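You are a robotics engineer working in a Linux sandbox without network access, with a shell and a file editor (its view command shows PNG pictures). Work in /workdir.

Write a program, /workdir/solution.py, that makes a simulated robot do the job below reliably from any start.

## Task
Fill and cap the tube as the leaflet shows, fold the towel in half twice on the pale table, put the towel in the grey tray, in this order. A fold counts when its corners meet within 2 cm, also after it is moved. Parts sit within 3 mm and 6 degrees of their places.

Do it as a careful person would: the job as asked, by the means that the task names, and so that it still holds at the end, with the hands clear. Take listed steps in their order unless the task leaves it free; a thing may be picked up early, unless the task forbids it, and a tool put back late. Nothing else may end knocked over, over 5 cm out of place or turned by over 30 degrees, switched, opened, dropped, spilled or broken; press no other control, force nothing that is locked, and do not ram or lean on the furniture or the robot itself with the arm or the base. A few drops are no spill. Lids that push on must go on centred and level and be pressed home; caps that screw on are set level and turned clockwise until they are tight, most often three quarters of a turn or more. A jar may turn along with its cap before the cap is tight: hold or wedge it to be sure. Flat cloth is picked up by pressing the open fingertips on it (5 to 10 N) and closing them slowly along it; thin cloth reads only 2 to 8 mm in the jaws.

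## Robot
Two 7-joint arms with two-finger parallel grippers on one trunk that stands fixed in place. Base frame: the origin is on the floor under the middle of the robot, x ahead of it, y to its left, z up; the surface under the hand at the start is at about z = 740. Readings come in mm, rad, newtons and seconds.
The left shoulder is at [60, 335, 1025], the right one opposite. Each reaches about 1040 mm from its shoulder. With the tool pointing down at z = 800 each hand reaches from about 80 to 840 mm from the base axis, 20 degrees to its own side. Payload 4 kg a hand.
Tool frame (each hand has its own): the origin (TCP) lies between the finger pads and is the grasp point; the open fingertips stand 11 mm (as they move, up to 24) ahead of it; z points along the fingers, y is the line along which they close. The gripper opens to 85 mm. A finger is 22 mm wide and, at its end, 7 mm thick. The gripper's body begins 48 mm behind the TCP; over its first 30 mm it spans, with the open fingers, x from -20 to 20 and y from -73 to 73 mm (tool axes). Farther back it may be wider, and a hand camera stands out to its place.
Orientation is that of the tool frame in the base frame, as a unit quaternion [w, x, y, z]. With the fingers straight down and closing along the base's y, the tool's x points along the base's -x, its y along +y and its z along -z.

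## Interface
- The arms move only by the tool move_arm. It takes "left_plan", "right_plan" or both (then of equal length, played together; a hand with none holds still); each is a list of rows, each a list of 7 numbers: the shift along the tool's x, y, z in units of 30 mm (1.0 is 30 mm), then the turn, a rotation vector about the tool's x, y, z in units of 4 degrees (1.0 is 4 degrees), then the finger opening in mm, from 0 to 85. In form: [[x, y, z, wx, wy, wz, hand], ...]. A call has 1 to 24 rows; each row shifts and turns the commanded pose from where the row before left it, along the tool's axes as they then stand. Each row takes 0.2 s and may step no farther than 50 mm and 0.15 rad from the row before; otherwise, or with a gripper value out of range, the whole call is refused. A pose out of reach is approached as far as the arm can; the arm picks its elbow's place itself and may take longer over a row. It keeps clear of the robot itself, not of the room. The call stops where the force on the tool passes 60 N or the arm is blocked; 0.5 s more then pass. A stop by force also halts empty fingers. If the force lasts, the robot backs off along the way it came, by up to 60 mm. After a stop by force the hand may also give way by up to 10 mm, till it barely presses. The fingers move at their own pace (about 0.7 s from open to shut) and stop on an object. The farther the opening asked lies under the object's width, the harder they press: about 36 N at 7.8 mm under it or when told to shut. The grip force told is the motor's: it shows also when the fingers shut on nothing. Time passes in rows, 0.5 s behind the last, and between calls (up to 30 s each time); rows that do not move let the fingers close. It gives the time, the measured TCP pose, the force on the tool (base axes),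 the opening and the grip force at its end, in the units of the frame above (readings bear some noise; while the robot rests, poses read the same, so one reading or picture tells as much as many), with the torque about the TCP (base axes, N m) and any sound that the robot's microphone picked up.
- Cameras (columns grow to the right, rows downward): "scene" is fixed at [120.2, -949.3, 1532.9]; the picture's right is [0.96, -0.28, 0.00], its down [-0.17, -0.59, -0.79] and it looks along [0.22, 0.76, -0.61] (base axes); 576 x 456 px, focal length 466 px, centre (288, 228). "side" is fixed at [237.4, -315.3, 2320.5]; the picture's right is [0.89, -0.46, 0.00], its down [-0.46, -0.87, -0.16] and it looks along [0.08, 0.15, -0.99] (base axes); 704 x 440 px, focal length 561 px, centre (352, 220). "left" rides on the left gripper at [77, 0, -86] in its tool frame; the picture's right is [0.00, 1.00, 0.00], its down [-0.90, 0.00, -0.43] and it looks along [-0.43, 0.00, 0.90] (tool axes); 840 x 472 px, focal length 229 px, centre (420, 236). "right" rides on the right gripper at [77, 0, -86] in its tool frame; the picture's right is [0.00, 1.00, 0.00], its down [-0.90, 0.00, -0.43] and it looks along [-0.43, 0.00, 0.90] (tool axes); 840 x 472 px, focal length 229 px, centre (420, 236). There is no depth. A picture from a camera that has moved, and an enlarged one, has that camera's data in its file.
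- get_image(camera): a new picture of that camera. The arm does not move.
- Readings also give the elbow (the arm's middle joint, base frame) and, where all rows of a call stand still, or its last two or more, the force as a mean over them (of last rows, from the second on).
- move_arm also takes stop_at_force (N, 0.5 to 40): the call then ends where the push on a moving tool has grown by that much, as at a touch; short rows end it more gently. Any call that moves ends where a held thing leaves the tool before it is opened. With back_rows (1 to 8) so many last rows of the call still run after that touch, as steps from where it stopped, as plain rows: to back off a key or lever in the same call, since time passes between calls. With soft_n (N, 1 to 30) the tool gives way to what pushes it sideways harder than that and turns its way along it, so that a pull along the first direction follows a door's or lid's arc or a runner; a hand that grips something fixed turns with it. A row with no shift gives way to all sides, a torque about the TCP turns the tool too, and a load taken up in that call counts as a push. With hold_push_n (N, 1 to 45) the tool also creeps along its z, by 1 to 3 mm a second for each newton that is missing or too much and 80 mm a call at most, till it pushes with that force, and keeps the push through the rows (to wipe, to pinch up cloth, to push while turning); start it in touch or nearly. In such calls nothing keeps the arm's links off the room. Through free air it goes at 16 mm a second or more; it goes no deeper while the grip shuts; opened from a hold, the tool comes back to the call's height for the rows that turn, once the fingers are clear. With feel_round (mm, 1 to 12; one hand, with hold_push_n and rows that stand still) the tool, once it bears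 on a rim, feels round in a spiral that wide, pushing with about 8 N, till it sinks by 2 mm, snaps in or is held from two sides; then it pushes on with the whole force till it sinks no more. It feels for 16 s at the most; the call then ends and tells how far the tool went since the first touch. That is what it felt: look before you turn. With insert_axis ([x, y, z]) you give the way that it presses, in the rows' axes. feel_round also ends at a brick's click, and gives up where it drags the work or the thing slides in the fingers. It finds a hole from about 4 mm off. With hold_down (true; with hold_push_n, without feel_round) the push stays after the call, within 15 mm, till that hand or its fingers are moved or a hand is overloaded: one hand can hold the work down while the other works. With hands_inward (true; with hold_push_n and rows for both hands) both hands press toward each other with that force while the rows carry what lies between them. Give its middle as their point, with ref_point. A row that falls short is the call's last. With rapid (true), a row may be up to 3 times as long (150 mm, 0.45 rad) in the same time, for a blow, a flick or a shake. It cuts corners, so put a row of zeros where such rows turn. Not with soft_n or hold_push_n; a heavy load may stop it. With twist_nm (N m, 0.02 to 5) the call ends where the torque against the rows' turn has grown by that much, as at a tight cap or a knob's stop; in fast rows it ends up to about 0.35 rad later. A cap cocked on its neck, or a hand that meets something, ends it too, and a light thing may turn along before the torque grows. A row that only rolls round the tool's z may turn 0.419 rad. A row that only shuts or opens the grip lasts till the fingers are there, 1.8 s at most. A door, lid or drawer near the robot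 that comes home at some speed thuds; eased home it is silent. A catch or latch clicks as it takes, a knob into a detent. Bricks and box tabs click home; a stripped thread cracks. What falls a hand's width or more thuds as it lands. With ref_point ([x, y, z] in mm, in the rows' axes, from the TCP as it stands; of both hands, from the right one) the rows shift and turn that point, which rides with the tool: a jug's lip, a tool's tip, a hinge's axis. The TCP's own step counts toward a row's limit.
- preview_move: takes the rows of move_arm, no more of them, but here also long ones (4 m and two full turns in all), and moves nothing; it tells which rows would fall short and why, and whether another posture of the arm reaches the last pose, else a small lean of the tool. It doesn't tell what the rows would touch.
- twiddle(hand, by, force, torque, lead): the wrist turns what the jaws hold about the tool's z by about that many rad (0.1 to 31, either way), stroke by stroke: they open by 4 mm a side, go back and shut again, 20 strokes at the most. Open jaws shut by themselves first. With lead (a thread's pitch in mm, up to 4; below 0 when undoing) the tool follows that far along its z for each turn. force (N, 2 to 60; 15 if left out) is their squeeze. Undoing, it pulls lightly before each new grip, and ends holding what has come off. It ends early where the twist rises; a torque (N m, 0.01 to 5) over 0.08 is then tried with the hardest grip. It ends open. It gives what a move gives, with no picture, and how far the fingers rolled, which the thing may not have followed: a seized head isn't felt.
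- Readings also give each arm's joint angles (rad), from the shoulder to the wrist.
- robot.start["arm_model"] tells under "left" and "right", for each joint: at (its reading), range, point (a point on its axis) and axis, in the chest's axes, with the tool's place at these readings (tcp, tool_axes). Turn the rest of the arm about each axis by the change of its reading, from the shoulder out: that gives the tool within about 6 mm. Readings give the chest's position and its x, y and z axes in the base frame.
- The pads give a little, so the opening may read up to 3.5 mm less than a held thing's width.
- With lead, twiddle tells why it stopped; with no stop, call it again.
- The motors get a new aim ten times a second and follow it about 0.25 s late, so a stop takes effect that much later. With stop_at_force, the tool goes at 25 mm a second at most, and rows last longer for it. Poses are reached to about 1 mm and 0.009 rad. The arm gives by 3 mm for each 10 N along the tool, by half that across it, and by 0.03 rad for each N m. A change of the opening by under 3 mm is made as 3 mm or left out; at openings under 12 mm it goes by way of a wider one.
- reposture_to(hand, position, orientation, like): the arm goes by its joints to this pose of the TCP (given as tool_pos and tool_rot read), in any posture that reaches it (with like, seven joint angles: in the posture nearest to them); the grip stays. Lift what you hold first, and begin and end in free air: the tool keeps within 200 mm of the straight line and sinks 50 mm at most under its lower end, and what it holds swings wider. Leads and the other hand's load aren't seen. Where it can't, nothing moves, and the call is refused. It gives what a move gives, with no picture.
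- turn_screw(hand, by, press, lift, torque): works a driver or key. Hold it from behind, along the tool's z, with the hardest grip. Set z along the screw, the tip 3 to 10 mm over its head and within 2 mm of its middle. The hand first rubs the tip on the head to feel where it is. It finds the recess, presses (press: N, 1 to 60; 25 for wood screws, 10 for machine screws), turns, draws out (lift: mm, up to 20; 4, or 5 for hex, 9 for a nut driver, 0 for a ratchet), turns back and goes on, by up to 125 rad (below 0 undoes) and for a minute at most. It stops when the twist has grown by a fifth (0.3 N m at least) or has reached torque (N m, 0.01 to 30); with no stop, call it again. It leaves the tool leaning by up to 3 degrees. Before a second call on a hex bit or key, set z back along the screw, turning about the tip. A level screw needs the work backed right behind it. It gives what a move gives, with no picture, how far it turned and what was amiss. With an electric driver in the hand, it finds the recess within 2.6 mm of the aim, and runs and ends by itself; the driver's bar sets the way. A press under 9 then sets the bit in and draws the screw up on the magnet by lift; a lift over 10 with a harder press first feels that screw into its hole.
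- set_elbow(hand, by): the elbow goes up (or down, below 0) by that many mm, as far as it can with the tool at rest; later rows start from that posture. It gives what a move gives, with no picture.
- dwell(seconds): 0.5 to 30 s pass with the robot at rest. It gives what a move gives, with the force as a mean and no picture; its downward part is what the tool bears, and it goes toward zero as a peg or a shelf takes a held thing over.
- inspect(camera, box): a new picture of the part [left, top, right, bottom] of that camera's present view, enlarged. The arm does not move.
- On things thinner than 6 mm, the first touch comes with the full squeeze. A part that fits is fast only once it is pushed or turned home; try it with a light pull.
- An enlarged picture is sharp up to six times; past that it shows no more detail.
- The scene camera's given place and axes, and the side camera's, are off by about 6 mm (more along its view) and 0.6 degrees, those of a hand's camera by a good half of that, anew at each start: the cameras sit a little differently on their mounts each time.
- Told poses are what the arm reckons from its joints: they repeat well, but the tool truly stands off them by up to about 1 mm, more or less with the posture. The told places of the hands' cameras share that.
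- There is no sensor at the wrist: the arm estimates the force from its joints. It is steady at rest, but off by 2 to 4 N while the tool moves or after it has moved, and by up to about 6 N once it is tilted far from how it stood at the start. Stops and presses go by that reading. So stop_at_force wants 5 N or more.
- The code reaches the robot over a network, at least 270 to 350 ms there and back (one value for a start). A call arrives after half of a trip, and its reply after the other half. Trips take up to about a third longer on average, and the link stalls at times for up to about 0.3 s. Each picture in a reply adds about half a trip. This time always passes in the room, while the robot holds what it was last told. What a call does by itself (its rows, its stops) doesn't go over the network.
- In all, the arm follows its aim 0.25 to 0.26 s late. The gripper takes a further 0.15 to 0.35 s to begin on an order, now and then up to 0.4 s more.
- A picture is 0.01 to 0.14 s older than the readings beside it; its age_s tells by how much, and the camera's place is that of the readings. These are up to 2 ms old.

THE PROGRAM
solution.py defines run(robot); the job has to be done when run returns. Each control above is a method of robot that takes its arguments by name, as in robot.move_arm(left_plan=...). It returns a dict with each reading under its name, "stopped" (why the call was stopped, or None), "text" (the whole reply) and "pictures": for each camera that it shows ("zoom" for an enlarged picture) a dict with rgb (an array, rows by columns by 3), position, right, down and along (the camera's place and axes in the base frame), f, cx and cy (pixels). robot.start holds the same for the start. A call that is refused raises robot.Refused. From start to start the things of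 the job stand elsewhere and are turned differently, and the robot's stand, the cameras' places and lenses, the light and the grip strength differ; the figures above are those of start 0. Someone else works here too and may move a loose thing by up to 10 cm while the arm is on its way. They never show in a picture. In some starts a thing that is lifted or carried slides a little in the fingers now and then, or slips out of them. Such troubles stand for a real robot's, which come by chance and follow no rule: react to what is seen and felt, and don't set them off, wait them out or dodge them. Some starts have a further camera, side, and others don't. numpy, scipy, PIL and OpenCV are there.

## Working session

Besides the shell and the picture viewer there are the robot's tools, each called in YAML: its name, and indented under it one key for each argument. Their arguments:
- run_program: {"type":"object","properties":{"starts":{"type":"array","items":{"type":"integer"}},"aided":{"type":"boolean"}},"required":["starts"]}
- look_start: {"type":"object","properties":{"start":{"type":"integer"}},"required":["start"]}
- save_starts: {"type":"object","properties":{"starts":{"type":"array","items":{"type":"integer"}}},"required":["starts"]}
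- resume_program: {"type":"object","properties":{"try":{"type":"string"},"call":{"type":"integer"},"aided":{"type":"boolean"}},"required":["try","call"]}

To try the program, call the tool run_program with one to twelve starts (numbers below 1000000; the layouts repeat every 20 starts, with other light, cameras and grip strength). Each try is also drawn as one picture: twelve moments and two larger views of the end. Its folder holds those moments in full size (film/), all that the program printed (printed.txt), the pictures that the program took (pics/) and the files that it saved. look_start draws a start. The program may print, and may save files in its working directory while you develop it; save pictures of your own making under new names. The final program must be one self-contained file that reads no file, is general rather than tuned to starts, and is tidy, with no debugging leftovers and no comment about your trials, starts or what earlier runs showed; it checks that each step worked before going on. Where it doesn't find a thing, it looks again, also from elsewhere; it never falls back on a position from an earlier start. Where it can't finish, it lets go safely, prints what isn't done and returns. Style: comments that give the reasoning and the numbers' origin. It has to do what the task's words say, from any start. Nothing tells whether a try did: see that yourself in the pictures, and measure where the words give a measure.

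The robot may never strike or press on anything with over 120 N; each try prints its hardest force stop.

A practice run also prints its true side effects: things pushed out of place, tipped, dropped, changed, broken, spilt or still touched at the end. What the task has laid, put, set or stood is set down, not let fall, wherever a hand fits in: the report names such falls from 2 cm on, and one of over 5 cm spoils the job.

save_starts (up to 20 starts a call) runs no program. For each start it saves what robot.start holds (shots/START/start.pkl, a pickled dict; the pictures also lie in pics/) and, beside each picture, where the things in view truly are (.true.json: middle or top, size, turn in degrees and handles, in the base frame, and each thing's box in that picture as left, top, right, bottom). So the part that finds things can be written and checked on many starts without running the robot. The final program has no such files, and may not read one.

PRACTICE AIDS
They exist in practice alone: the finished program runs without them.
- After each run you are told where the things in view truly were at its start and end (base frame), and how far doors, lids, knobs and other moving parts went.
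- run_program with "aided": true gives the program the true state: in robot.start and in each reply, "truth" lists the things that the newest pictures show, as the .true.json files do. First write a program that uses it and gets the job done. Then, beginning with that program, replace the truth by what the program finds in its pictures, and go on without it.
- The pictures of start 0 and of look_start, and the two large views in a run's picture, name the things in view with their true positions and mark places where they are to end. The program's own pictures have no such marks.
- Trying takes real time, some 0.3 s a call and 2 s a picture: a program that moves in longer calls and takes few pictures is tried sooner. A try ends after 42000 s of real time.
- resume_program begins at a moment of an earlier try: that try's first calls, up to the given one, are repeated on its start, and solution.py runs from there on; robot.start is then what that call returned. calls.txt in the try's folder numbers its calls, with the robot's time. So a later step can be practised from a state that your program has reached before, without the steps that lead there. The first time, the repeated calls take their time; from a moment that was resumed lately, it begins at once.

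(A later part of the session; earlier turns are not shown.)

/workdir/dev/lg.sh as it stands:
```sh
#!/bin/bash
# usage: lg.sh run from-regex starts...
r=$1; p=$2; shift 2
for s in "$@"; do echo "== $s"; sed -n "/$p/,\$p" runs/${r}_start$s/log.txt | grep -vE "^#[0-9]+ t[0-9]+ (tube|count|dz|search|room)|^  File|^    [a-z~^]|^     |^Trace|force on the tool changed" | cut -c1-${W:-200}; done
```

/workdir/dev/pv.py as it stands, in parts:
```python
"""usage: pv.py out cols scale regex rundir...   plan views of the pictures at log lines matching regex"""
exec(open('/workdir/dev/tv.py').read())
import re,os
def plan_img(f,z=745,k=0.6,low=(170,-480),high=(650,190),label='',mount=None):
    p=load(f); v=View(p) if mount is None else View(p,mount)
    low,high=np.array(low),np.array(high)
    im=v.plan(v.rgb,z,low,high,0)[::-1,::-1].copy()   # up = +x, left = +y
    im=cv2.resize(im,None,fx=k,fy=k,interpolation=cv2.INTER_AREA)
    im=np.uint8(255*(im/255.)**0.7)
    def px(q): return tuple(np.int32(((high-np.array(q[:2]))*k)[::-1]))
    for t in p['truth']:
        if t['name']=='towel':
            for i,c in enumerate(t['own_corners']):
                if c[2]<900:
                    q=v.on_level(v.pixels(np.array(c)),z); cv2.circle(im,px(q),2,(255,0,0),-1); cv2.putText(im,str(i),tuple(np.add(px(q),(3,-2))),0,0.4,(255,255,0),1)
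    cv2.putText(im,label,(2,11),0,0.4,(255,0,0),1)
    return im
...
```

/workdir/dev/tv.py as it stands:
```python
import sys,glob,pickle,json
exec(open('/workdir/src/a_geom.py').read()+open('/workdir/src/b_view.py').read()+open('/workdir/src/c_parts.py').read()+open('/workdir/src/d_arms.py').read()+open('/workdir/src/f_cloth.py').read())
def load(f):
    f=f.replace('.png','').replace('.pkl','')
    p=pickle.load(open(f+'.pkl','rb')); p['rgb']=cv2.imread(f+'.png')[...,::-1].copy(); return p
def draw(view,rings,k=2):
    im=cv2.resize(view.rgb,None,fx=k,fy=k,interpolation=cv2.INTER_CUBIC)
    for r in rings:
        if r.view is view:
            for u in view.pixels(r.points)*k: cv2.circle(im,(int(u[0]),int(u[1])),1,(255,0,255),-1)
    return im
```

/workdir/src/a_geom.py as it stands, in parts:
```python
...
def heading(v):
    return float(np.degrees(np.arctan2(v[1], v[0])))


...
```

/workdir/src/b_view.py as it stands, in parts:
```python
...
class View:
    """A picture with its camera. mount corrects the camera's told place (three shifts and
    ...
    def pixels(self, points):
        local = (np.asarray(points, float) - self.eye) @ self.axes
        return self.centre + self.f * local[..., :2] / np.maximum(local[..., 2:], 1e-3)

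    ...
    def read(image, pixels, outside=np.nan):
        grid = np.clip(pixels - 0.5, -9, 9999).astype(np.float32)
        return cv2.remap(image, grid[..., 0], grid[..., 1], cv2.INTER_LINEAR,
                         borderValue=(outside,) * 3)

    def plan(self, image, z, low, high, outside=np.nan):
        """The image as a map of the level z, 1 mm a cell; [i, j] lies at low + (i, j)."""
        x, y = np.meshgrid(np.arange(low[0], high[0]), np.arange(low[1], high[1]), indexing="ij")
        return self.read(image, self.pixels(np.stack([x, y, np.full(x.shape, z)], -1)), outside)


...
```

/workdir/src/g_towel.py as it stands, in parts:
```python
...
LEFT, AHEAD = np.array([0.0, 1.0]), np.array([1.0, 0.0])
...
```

View /tmp/a.png

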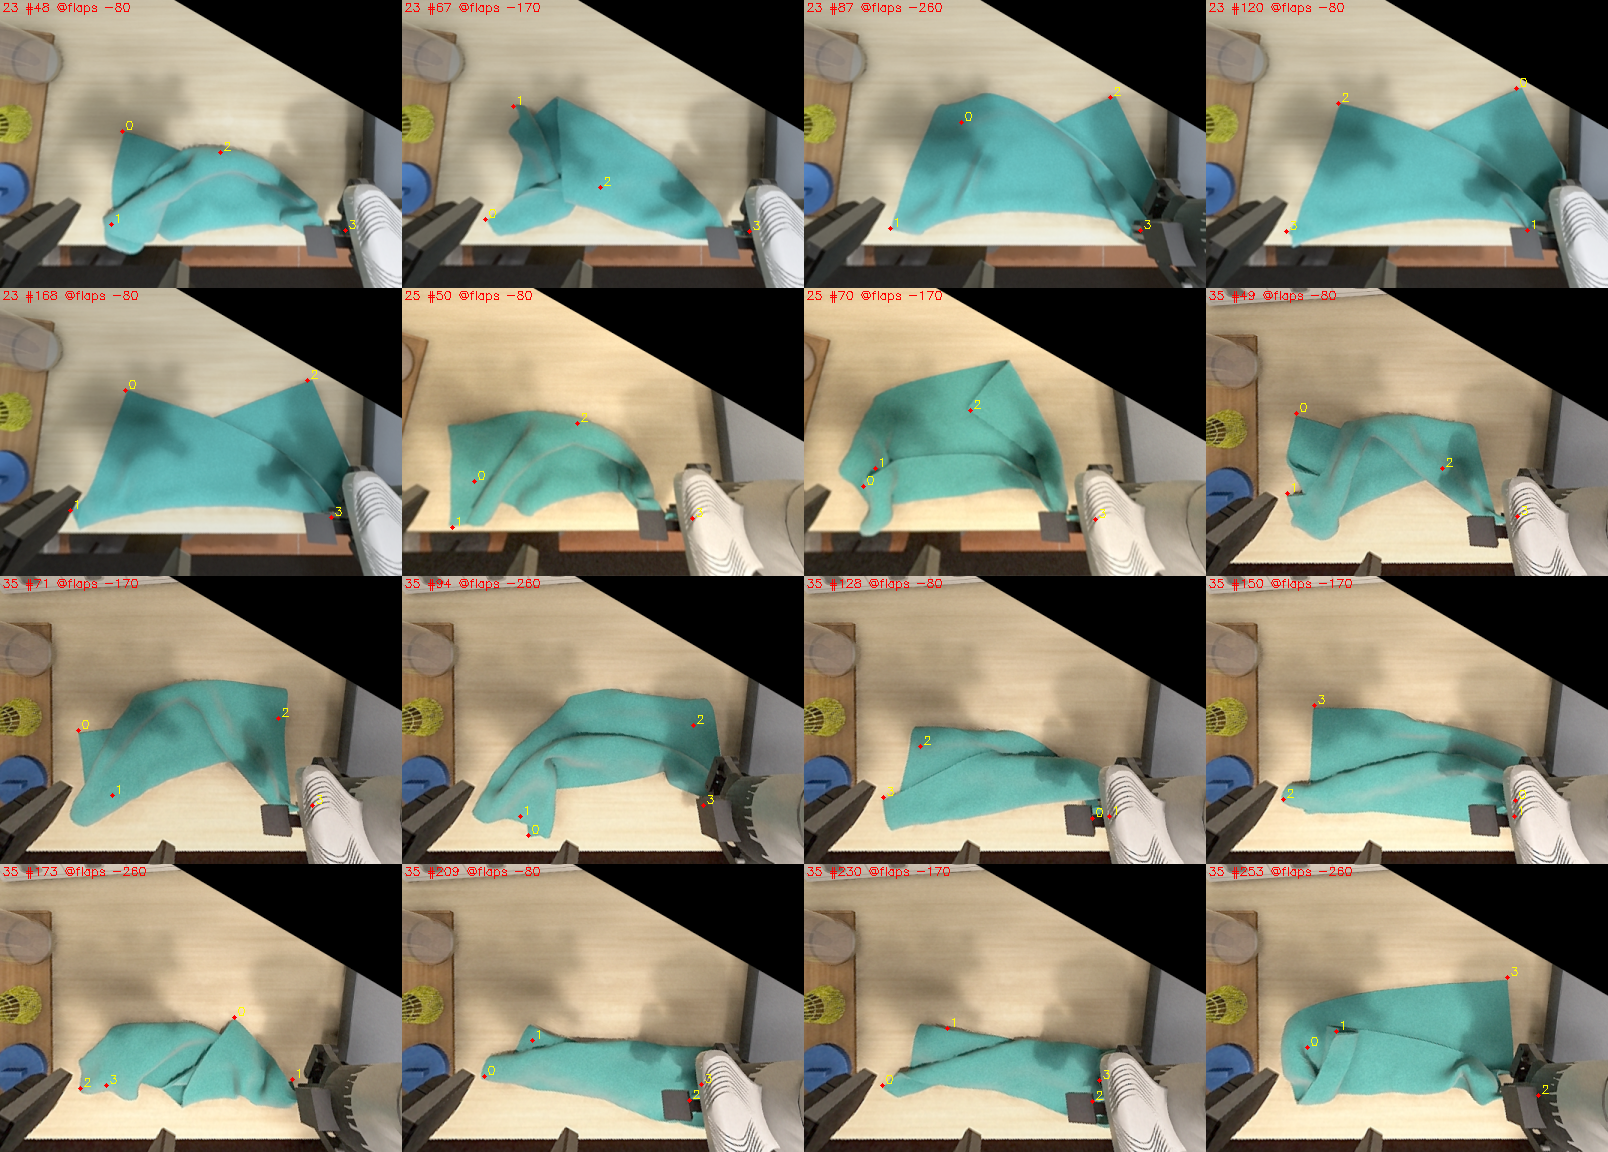

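View /tmp/b.png

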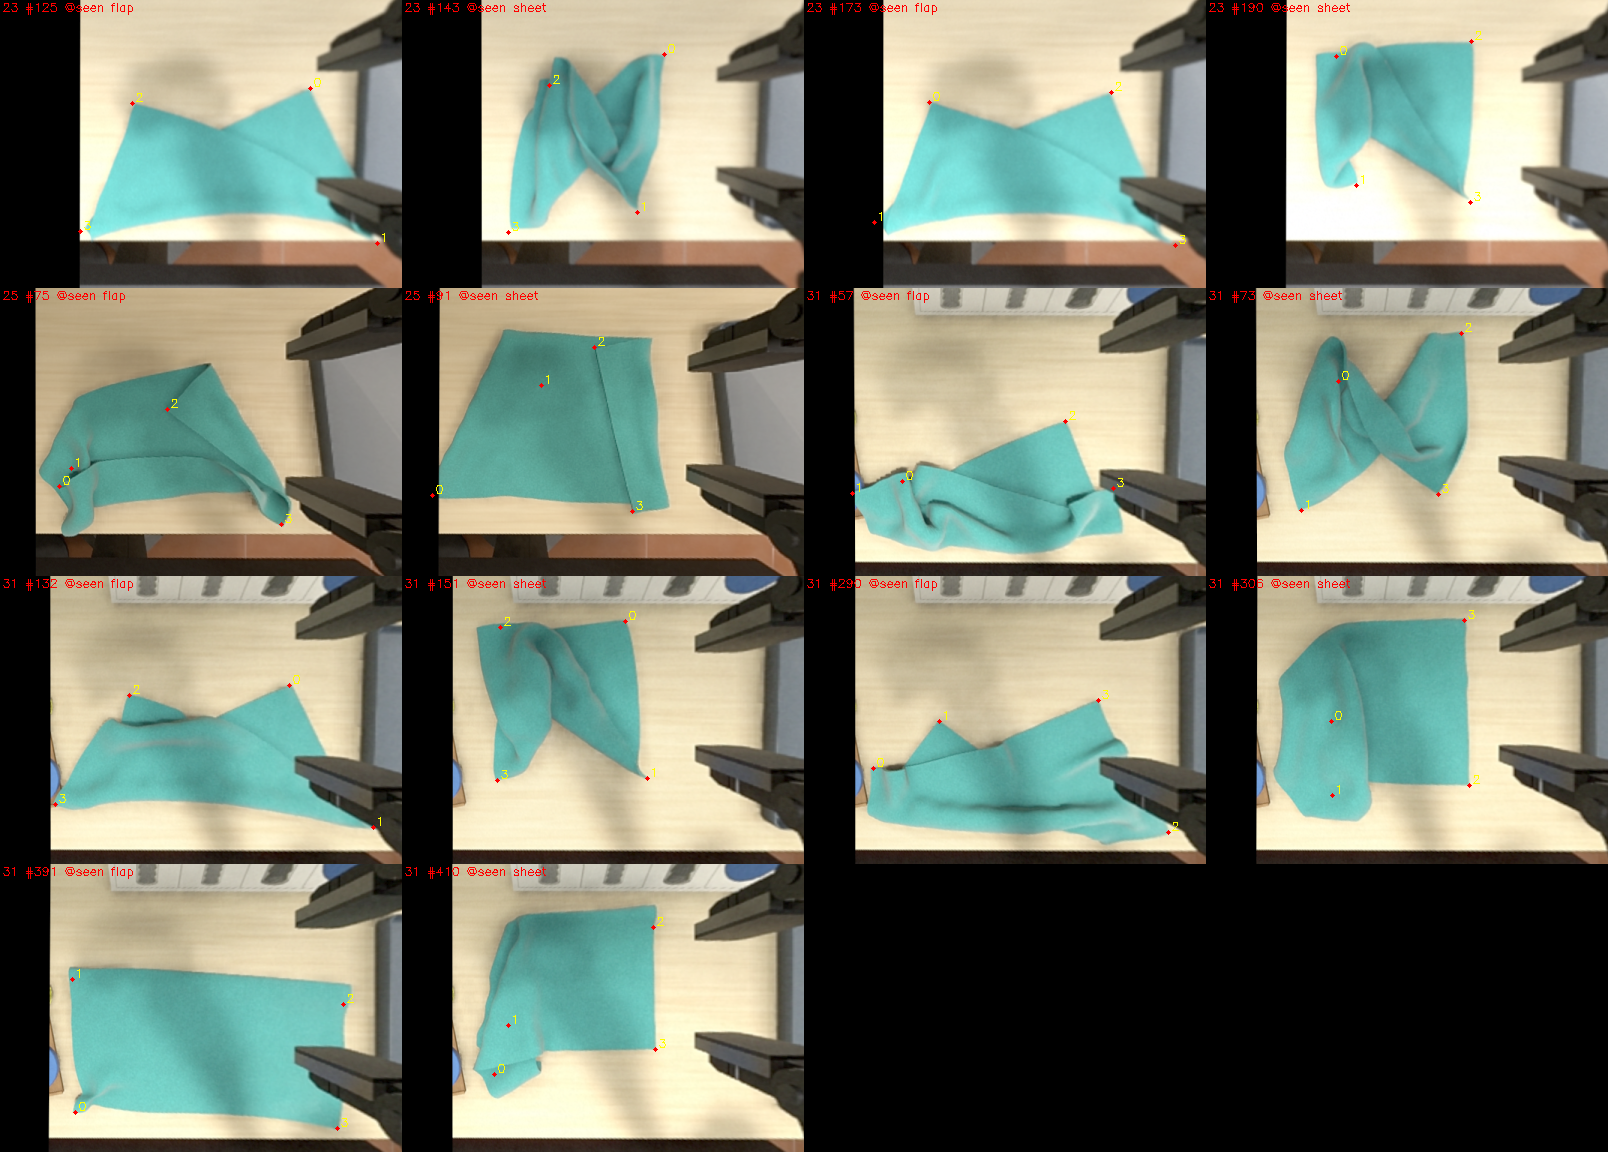

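```bash
cd /workdir && W=170 dev/lg.sh 017 'lane' 0 2 4 7 8 12 | grep -vE "out of reach, app" | head -120; ls runs/017_start0 | tr '\n' ' '
```

```text
== 0
#21 t44 lane 555 75.4 [ 647. -110.] [1. 0.]
#26 t52 @tip <442,-259 a56 r115/104> | 247,-118,0 323,-68,0 306,-39,31 440,-260,11
#28 t63 @pinched right | 247,-118,0 323,-68,0 306,-38,31 434,-251,27 | r 424,-242,-3 w3.6
#29 t64 @lifted right | 247,-118,0 323,-68,0 306,-38,31 433,-252,59 | r 423,-243,29 w4.0
#32 t75 @hang | 288,13,161 445,-42,53 434,86,349 379,33,576
#35 t84 @tail -250 <382,-150 a72 r65/8> | 291,-186,0 421,-164,0 404,-321,72 381,-392,282
#39 t99 @hang | 482,72,150 347,91,54 356,-26,361 388,12,568
#42 t107 @tail -70 <330,-50 a68 r121/137> | 437,-199,0 341,-41,8 360,-435,49 390,-416,284
#45 t119 @hang | 478,-8,150 401,103,59 328,0,356 373,20,567
#48 t128 @tail -160 <416,-47 a87 r82/173 C> | 424,-245,2 415,-46,0 326,-432,49 371,-408,282
#51 t139 @hang | 296,-12,151 460,32,42 393,97,341 379,36,574
#54 t148 @tail -250 <464,-113 a47 r75/328> | 318,-184,0 472,-168,0 382,-350,54 379,-391,282
#58 t163 @hang | 471,53,141 353,74,47 338,-4,358 386,11,570
#61 t172 @tail -70 <346,-65 a88 r100/92 C> | 482,-202,2 345,-65,8 353,-433,49 391,-416,286
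#64 t185 @hang | 454,-42,146 451,89,52 344,49,344 372,19,567
#67 t193 @tail -160 <432,-51 a89 r125/168 C> | 427,-218,0 431,-49,2 333,-422,46 373,-409,284
#69 t198 @opened right | 426,-217,0 431,-49,2 357,-422,4 386,-559,4 | r 385,-505,63 w50.4
#70 t200 @freed | 426,-217,0 431,-49,2 357,-422,4 386,-559,4
#74 t211 @pinched left right | 429,-216,0 420,-57,0 357,-422,4 384,-558,4 | l 426,-72,-1 w4.0 r 477,-198,0 w4.4
#75 t212 @lifted left right | 430,-215,2 420,-55,31 357,-422,5 382,-556,4 | l 426,-70,31 w4.0 r 478,-199,33 w4.4
#77 t218 @long 138.4 | 510,44,192 496,43,437 569,-129,185 437,-119,59
#79 t223 @flat | 497,57,2 267,43,8 531,-86,18 443,-126,0
#80 t225 @opened left right | 497,57,2 261,29,42 531,-86,20 443,-126,0 | l 271,27,8 w40.0 r 272,-113,9 w40.0
#83 t231 @edge <226,-57 a82 r168/95 C> <301,-120 a198 r8/130> <276,-154 a21 r184/8> <539,-222 a64 r110/142> <523,-44 a167 r8/198> <494,54 a89 r299/107 C> <217,33 a90 r96/
#85 t233 @corner left <222,37 a90 r163/167 C> | 497,57,2 222,38,9 531,-86,19 443,-126,0
#86 t233 @corner right <495,55 a89 r260/117 C> | 497,57,2 222,38,9 531,-86,19 443,-126,0
#88 t240 @pinched left right | 499,43,5 222,24,0 537,-84,14 443,-125,0 | l 239,24,0 w4.4 r 482,41,1 w4.0
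#89 t242 @lifted left right | 498,43,36 221,25,32 537,-84,14 443,-125,0 | l 238,25,32 w4.4 r 481,42,32 w4.0
#91 t247 @hanging | 552,53,451 276,56,447 272,47,26 546,65,23 | l 293,66,445 w4.0 r 534,40,440 w4.0
#93 t252 @turning | 553,-189,203 278,-189,196 270,38,0 548,51,0
#94 t255 @halfway | 554,-24,132 276,-22,126 270,38,0 548,51,0
#95 t255 @landed left <267,75 a84 r112/201 C> | 554,-24,132 276,-22,126 270,38,0 548,51,0
#96 t255 @landed right <539,88 a88 r176/167 C> | 554,-24,132 276,-22,126 270,38,0 548,51,0
#97 t260 @down [267.4  75. ] [539.3  88.1] | 543,65,12 267,51,5 270,39,-2 550,52,-2 | l 284,51,6 w4.0 r 526,64,7 w4.0
#98 t263 @opened left right | 537,77,19 267,38,9 271,23,-1 550,40,-1 | l 284,51,8 w40.0 r 526,64,9 w40.0
#99 t265 @folded | 538,88,12 268,44,11 271,27,0 548,41,0
#103 t270 @edge <271,-124 a90 r209/167 C> <551,-106 a89 r82/286 C> <544,-36 a170 r8/79> <531,79 a78 r138/108 C> <398,71 a81 r99/137 C> <313,74 a119 r68/151> <253,69 a78 r
<run_path>.Amiss: no straight edge with two corners shows
== 2
#22 t47 lane 550.9 35.3 [ 644. -110.] [ 1.  -0.3]
#26 t54 @tip <510,-268 a52 r95/106> | 302,-143,0 372,-91,1 358,-55,26 507,-269,15
#28 t65 @pinched right | 302,-143,0 372,-91,1 358,-54,26 498,-260,28 | r 489,-255,-3 w4.0
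#29 t66 @lifted right | 302,-143,0 372,-91,1 358,-55,26 497,-260,60 | r 488,-255,29 w4.0
#31 t74 @hang | 442,-59,167 371,51,68 331,47,358 383,-25,572
#34 t83 @tail -70 <324,-108 a67 r84/184> | 429,-261,3 323,-100,0 373,-355,53 383,-453,283
#37 t95 @hang | 324,-85,179 474,24,66 428,-73,350 370,-18,570
#40 t103 @tail -160 <499,-156 a70 r8/8> | 323,-266,0 502,-159,0 398,-512,51 375,-447,283
#43 t115 @hang | 294,5,156 447,-92,50 440,48,347 379,-9,576
#46 t124 @tail -250 <500,-191 a89 r69/98 C> | 297,-213,0 434,-183,3 311,-386,64 377,-437,286
#50 t139 @hang | 459,88,152 345,30,51 388,-85,356 382,-21,574
#53 t148 @tail -70 <288,-137 a64 r79/75> | 474,-231,2 331,-115,8 367,-461,36 384,-449,284
#56 t160 @hang | 457,-66,150 397,43,54 333,0,338 379,-17,572
#59 t169 @tail -160 <387,-83 a69 r83/115> | 432,-301,0 388,-80,0 365,-466,34 379,-446,285
#62 t181 @hang | 292,27,146 443,-92,43 431,31,330 379,-16,575
#65 t190 @tail -250 <436,-149 a153 r8/61> | 285,-192,0 431,-147,4 278,-482,51 381,-445,285
#69 t205 @hang | 466,69,145 347,25,45 361,-68,345 380,-13,575
#72 t214 @tail -70 <281,-129 a57 r104/123> | 476,-216,1 296,-98,22 373,-454,29 380,-441,285
#75 t226 @hang | 395,-85,145 470,43,48 365,36,329 384,-16,576
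#78 t235 @tail -160 <430,-68 a74 r71/171 C> | 418,-295,0 431,-73,0 336,-468,34 386,-443,286
#80 t240 @opened right | 419,-295,0 424,-76,0 336,-461,4 421,-557,15 | r 382,-544,63 w49.6
#81 t242 @freed | 419,-295,0 424,-76,0 336,-461,4 421,-557,15
#85 t254 @pinched left right | 433,-291,-1 413,-84,0 337,-454,4 415,-555,14 | l 414,-91,0 w4.0 r 456,-272,7 w6.4
#86 t256 @lifted left right | 450,-287,0 414,-83,32 337,-454,4 415,-555,14 | l 415,-90,32 w4.0 r 454,-272,41 w6.0
#88 t261 @long 186.6 | 506,-212,394 493,-8,437 519,-182,238 461,-278,84
#90 t267 @flat | 297,-211,19 262,-7,8 472,-257,13 475,-286,0
#91 t270 @opened left right | 313,-211,12 281,-14,26 473,-257,12 476,-287,0 | l 268,-13,8 w40.0 r 270,-202,11 w40.4
#93 t277 @SHORT None | 321,-211,12 289,-24,27 473,-257,12 476,-287,0 | l 296,-14,159 w40.0 r 437,-72,163 w40.4
<run_path>.Amiss: a pose was out of reach
== 4
#23 t48 lane 555 50.0 [ 725. -110.] [1.  0.2]
#27 t54 @tip <520,-310 a79 r66/101 C> | 317,-177,0 386,-122,0 408,-80,4 518,-307,7
#29 t64 @pinched right | 317,-177,0 386,-122,0 407,-83,7 521,-312,14 | r 503,-292,1 w4.5
#30 t65 @lifted right | 317,-177,0 386,-122,0 408,-82,4 520,-314,44 | r 503,-292,35 w4.5
#32 t72 @hang | 284,59,136 456,38,57 353,-37,363 405,-16,548
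#35 t81 @tail -70 <433,-132 a60 r59/8> | 286,-174,0 464,-145,5 387,-462,59 400,-455,261
#38 t92 @hang | 378,36,117 469,6,57 386,-50,375 367,-5,543
#41 t101 @tail -160 <448,-139 a56 r59/113> | 399,-139,12 470,-149,1 381,-467,63 359,-443,261
#44 t113 @hang | 483,-4,123 322,-35,48 396,79,369 375,29,559
#47 t122 @tail -250 <309,-124 a83 r655/187 C> | 484,-172,2 323,-195,0 442,-348,71 371,-405,263
#51 t136 @hang | 300,27,126 439,76,51 421,-43,355 405,-20,551
#54 t145 @tail -70 <416,-86 a85 r141/79 C> | 303,-219,0 415,-86,10 415,-456,51 398,-455,261
#57 t158 @hang | 382,98,125 471,21,50 364,-39,366 368,-5,541
#60 t168 @tail -160 <383,-140 a36 r67/73> | 381,-134,24 485,-194,5 359,-444,55 357,-442,263
#63 t181 @hang | 491,24,122 367,-41,42 365,73,370 379,29,558
#66 t191 @tail -250 <327,-137 a73 r8/112> | 488,-182,2 364,-221,0 405,-359,62 369,-404,263
#70 t205 @hang | 309,22,124 418,63,47 425,-46,356 404,-20,551
#73 t214 @tail -70 <406,-72 a89 r110/91 C> | 310,-227,0 406,-71,8 433,-447,52 398,-456,263
#76 t226 @hang | 388,56,119 474,-6,53 378,-42,368 367,-6,543
#79 t234 @tail -160 <472,-150 a108 r113/79 C> | 460,-154,20 493,-185,3 357,-448,59 361,-443,263
#82 t245 @hang | 476,10,119 399,-68,42 333,45,370 376,30,559
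#85 t255 @tail -250 <306,-134 a83 r681/152 C> | 449,-164,4 381,-211,0 403,-360,61 370,-404,263
#87 t260 @opened right | 448,-164,6 381,-211,0 456,-391,39 398,-584,13 | r 384,-530,63 w50.4
#88 t261 @freed | 448,-164,6 381,-211,0 456,-391,39 398,-584,12
#92 t275 @pinched left right | 432,-161,8 370,-211,0 462,-392,40 370,-562,7 | l 316,-151,4 w7.3 r 298,-370,7 w5.2
#93 t277 @lifted left right | 429,-165,4 361,-208,0 463,-394,41 370,-562,7 | l 316,-151,36 w4.9 r 298,-371,42 w4.9
#95 t282 @long 220.5 | 521,-5,321 462,18,337 543,-275,182 502,-289,229
#97 t288 @flat | 385,-2,6 355,39,0 478,-307,4 400,-298,12
#98 t290 @opened left right | 398,-6,6 372,36,0 479,-307,0 405,-297,5 | l 274,-1,8 w40.9 r 273,-220,8 w40.2
#101 t296 @edge <270,-297 a140 r117/64> <358,-348 a104 r64/136 C> <481,-301 a70 r88/114> <385,-78 a68 r8/130> <249,-190 a146 r8/8> | 399,-6,6 372,37,0 479,-307,0 404,-297
<run_path>.Amiss: no straight edge with two corners shows
== 7
#23 t48 lane 555 90.9 [ 706. -110.] [ 1. -0.]
#27 t56 @tip <620,-210 a71 r62/99> | 382,-133,0 436,-62,0 434,-35,16 619,-211,9
#29 t67 @pinched right | 382,-133,0 436,-62,0 434,-35,16 621,-208,10 | r 598,-197,-3 w6.4
#30 t68 @lifted right | 382,-133,0 436,-62,0 434,-35,15 621,-208,41 | r 598,-197,29 w6.4
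#33 t80 @hang | 412,-34,144 349,29,45 402,32,339 383,67,559
#36 t89 @tail -250 <311,-92 a83 r101/64 C> | 447,-200,0 310,-95,2 459,-348,63 376,-367,264
#40 t104 @hang | 346,163,154 450,49,58 351,42,350 398,23,548
#43 t113 @tail -70 <438,-101 a74 r64/8> | 278,-154,0 484,-160,1 390,-408,47 395,-413,264
#46 t125 @hang | 470,75,146 440,-4,58 369,15,358 369,39,544
#49 t134 @tail -160 <383,-111 a116 r80/91> | 467,-127,0 424,-119,0 332,-338,61 363,-397,263
#52 t146 @hang | 420,-9,137 341,42,45 376,92,351 380,68,560
#55 t154 @tail -250 <363,-88 a115 r68/101> | 426,-227,0 304,-117,2 461,-336,65 375,-365,262
#59 t169 @hang | 337,92,145 443,78,57 421,24,347 400,22,552
#62 t178 @tail -70 <485,-99 a75 r79/64 C> | 286,-188,0 484,-101,20 408,-405,49 393,-411,262
#65 t190 @hang | 471,81,147 426,19,57 368,22,356 367,38,546
#68 t199 @tail -160 <474,-139 a89 r95/92 C> | 477,-137,0 413,-125,0 323,-331,63 361,-397,264
#71 t211 @hang | 421,-17,135 340,47,45 385,92,349 380,67,559
#74 t220 @tail -250 <355,-97 a118 r62/94> | 416,-231,0 303,-119,2 455,-339,63 376,-366,265
002_left.pkl 002_left.png 004_left.pkl 004_left.png 006_left.pkl 006_left.png 008_left.pkl 008_left.png 010_left.pkl 010_left.png 011_leftz.pkl 011_leftz.png 014_right.pkl 014_right.png 017_right.pkl 017_right.png 019_right.pkl 019_right.png 021_right.pkl 021_right.png 024_right.pkl 024_right.png 026_right.pkl 026_right.png 035_left.pkl 035_left.png 042_left.pkl 042_left.png 048_left.pkl 048_left.png 054_left.pkl 054_left.png 061_left.pkl 061_left.png 067_left.pkl 067_left.png 071_left.pkl 071_left.png 078_scene.pkl 078_scene.png 083_right.pkl 083_right.png 085_left.pkl 085_left.png 086_right.pkl 086_right.png 092_scene.pkl 092_scene.png 095_left.pkl 095_left.png 096_right.pkl 096_right.png 100_left.pkl 100_left.png 101_right.pkl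 101_right.png 103_right.pkl 103_right.png calls.txt film film.png log.pkl log.txt pics printed.txt solution.py 
```

```bash
cd /workdir && cat > dev/tails17.py <<'E'
__name__='x'
exec(open('/workdir/dev/pv.py').read())
rows=[]
for s in (0,2,4,7,8,12):
    d=f'017_start{s}'; hang=None; seen=set()
    for l in open(f'/workdir/runs/{d}/log.txt'):
        if '@hang |' in l: hang=np.array([[float(x) for x in c.split(',')] for c in l.split('|')[1].split()])
        if '@tail' in l:
            n=int(l.split()[0][1:]); yaw=l.split()[3]
            if yaw in seen: continue
            seen.add(yaw)
            ax=hang[3,:2]; aN=heading(hang[0,:2]-ax); aB=heading(hang[1,:2]-ax); aM=heading(hang[2,:2]-ax)
            f=glob.glob(f'/workdir/runs/{d}/{n:03d}_*.pkl')[0]
            rows.append((aN%360,plan_img(f,k=0.6,low=(200,-470),high=(600,60),label=f's{s} {yaw} N{aN%360:.0f} B{aB%360:.0f} M{aM%360:.0f}')))
rows.sort(key=lambda r:r[0]); ims=[r[1] for r in rows]; cols=5
while len(ims)%cols: ims.append(ims[0]*0)
cv2.imwrite('/tmp/a.png',np.vstack([np.hstack(ims[i:i+cols]) for i in range(0,len(ims),cols)])[...,::-1])
E
python dev/tails17.py
```

```text
(no output)
```

View /tmp/a.png

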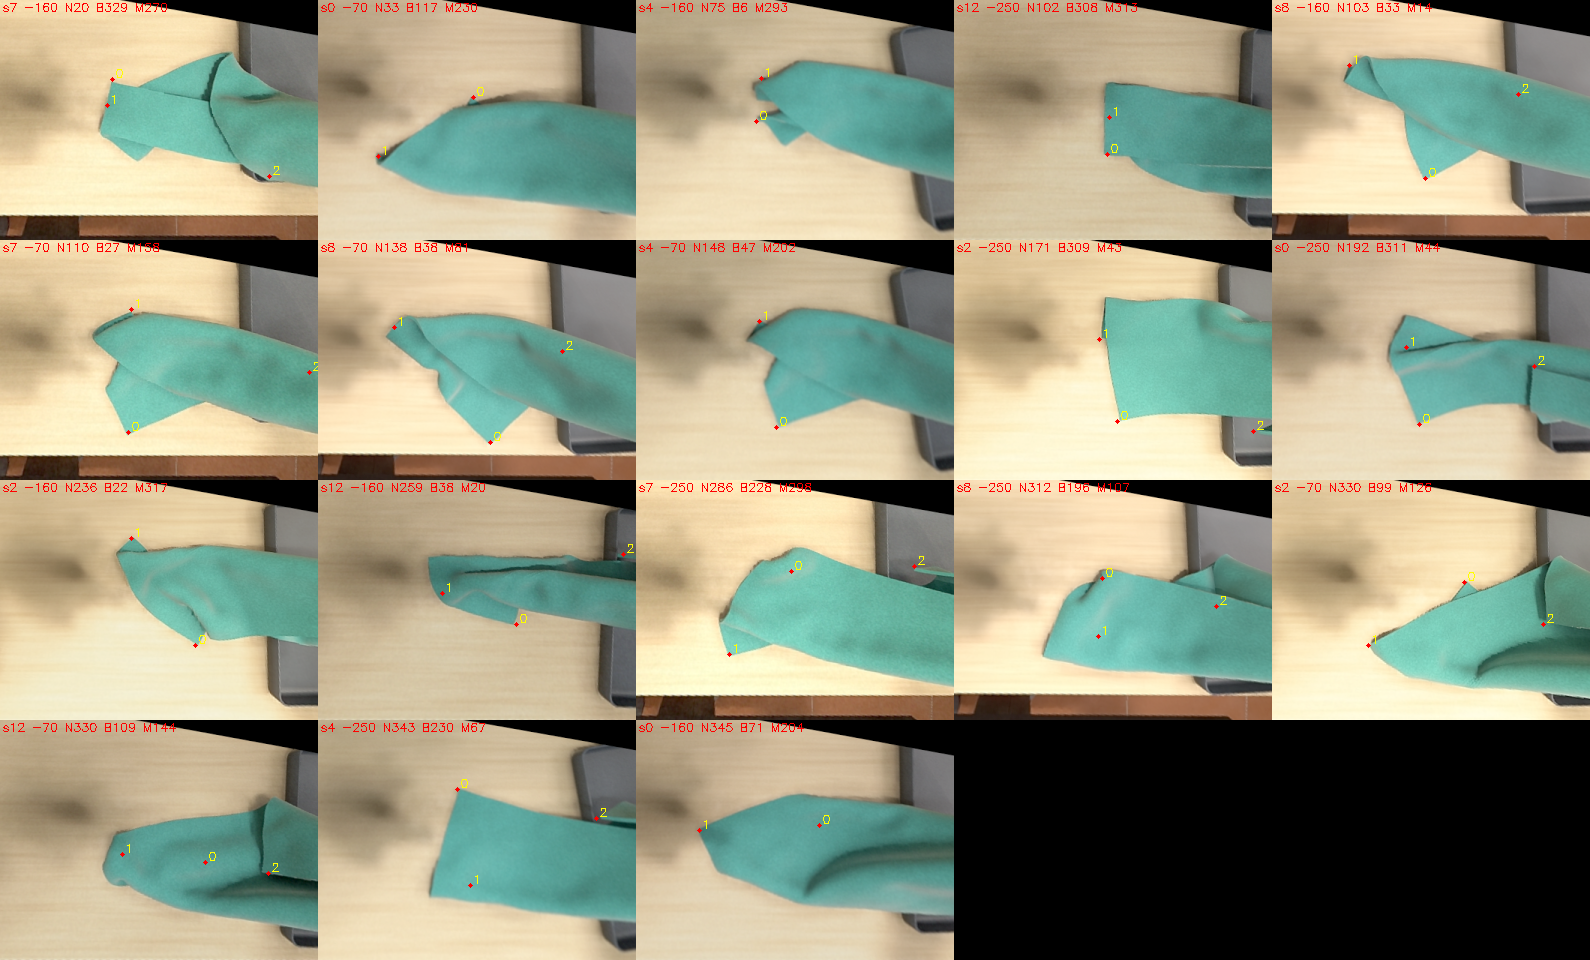

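```bash
cd /workdir && cat > dev/crop.py <<'E'
"""usage: crop.py out cols half k file:corner ...  crops round a true towel corner"""
exec(open('/workdir/dev/tv.py').read())
out,cols,half,k=sys.argv[1],int(sys.argv[2]),int(sys.argv[3]),float(sys.argv[4]); ims=[]
for a in sys.argv[5:]:
    f,c=a.split(':'); f=glob.glob('/workdir/runs/'+f+'_*.pkl')[0]; p=load(f); v=View(p)
    C=np.array([t for t in p['truth'] if t['name']=='towel'][0]['own_corners']); u=np.int32(v.pixels(C[int(c)]))
    im=cv2.copyMakeBorder(v.rgb,400,400,400,400,cv2.BORDER_CONSTANT)[u[1]+400-half:u[1]+400+half,u[0]+400-half:u[0]+400+half]
    im=cv2.resize(np.uint8(255*(im/255.)**0.8),None,fx=k,fy=k,interpolation=cv2.INTER_CUBIC)
    for i,q in enumerate((v.pixels(C)-u+half)*k): cv2.circle(im,(int(q[0]),int(q[1])),2,(255,0,0),-1); cv2.putText(im,str(i),(int(q[0])+3,int(q[1])),0,0.4,(255,255,0),1)
    cv2.putText(im,a[-16:],(2,11),0,0.4,(255,0,0),1); ims.append(im)
while len(ims)%cols: ims.append(ims[0]*0)
cv2.imwrite(out,np.vstack([np.hstack(ims[i:i+cols]) for i in range(0,len(ims),cols)])[...,::-1])
E
ls runs/032_start35/*.png | tail -18 | tr '\n' ' '; ls runs/032_start39/*.png | tail -18| tr '\n' ' '; python dev/crop.py /tmp/a.png 4 130 1.5 032_start35/299:1 032_start35/326:1 032_start35/327:1 032_start35/349:1 032_start39/273:1 032_start39/297:1 032_start39/298:1 032_start39/318:0
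```

```text
runs/032_start35/292_right.png runs/032_start35/294_left.png runs/032_start35/295_right.png runs/032_start35/299_left.png runs/032_start35/300_right.png runs/032_start35/304_right.png runs/032_start35/307_left.png runs/032_start35/308_right.png runs/032_start35/318_left.png runs/032_start35/319_right.png runs/032_start35/321_left.png runs/032_start35/322_right.png runs/032_start35/326_left.png runs/032_start35/327_right.png runs/032_start35/331_right.png runs/032_start35/341_right.png runs/032_start35/349_right.png runs/032_start35/film.png runs/032_start39/266_right.png runs/032_start39/268_left.png runs/032_start39/269_right.png runs/032_start39/273_left.png runs/032_start39/274_right.png runs/032_start39/279_right.png runs/032_start39/282_left.png runs/032_start39/283_right.png runs/032_start39/289_left.png runs/032_start39/290_right.png runs/032_start39/292_left.png runs/032_start39/293_right.png runs/032_start39/297_left.png runs/032_start39/298_right.png runs/032_start39/302_right.png runs/032_start39/310_right.png runs/032_start39/318_right.png runs/032_start39/film.png 
```

View /tmp/a.png

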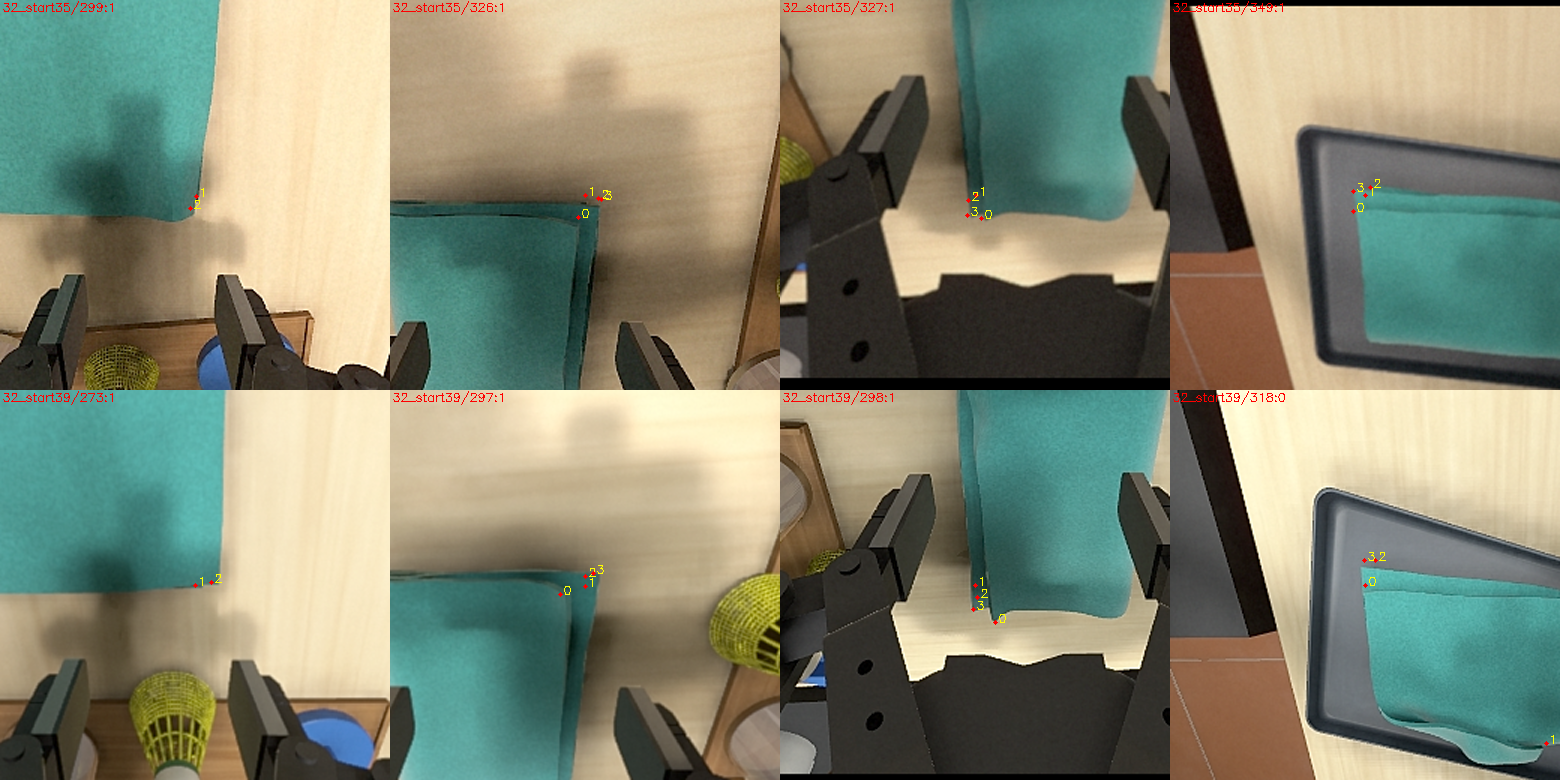

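```bash
cd /workdir
cat > dev/cc.py <<'E'
exec(open('/workdir/dev/tv.py').read())
ims=[]
for f,spot,lab in [('017_start2/046',(297,-213),'T'),('017_start2/046',(500,-191),'F'),('017_start4/047',(484,-172),'T'),('017_start4/047',(309,-124),'F'),('017_start0/035',(291,-186),'T'),('017_start0/035',(455,-160),'F'),
   ('032_start25/093',(288,-246),'F'),('032_start25/094',(562,-218),'F'),('032_start31/413',(341,-234),'T'),('032_start31/414',(575,-227),'F'),('032_start35/281',(306,-281),'T'),('032_start35/282',(582,-277),'T'),
   ('032_start25/050',(415,104),'F'),('032_start35/071',(464,-292),'F'),('032_start35/071',(391,57),'T'),('032_start35/094',(447,-327),'F'),('032_start39/071',(477,-201),'F'),('032_start35/253',(460,-314),'T')]:
    v=View(load(glob.glob('/workdir/runs/'+f+'_*.pkl')[0])); s=np.array(spot)
    im=v.plan(v.rgb,745,s-100,s+100,0)[::-1,::-1].copy(); im=cv2.resize(im,None,fx=1.3,fy=1.3,interpolation=cv2.INTER_CUBIC)
    cv2.putText(im,lab+' '+f[-10:],(2,11),0,0.4,(255,0,0),1); ims.append(im)
cv2.imwrite('/tmp/a.png',np.vstack([np.hstack(ims[i:i+6]) for i in range(0,len(ims),6)])[...,::-1])
E
python dev/cc.py
```

```text
Traceback (most recent call last):
  File "/workdir/dev/cc.py", line 6, in <module>
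    v=View(load(glob.glob('/workdir/runs/'+f+'_*.pkl')[0])); s=np.array(spot)
                ~~~~~~~~~~~~~~~~~~~~~~~~~~~~~~~~~~~~~~^^^
IndexError: list index out of range
```

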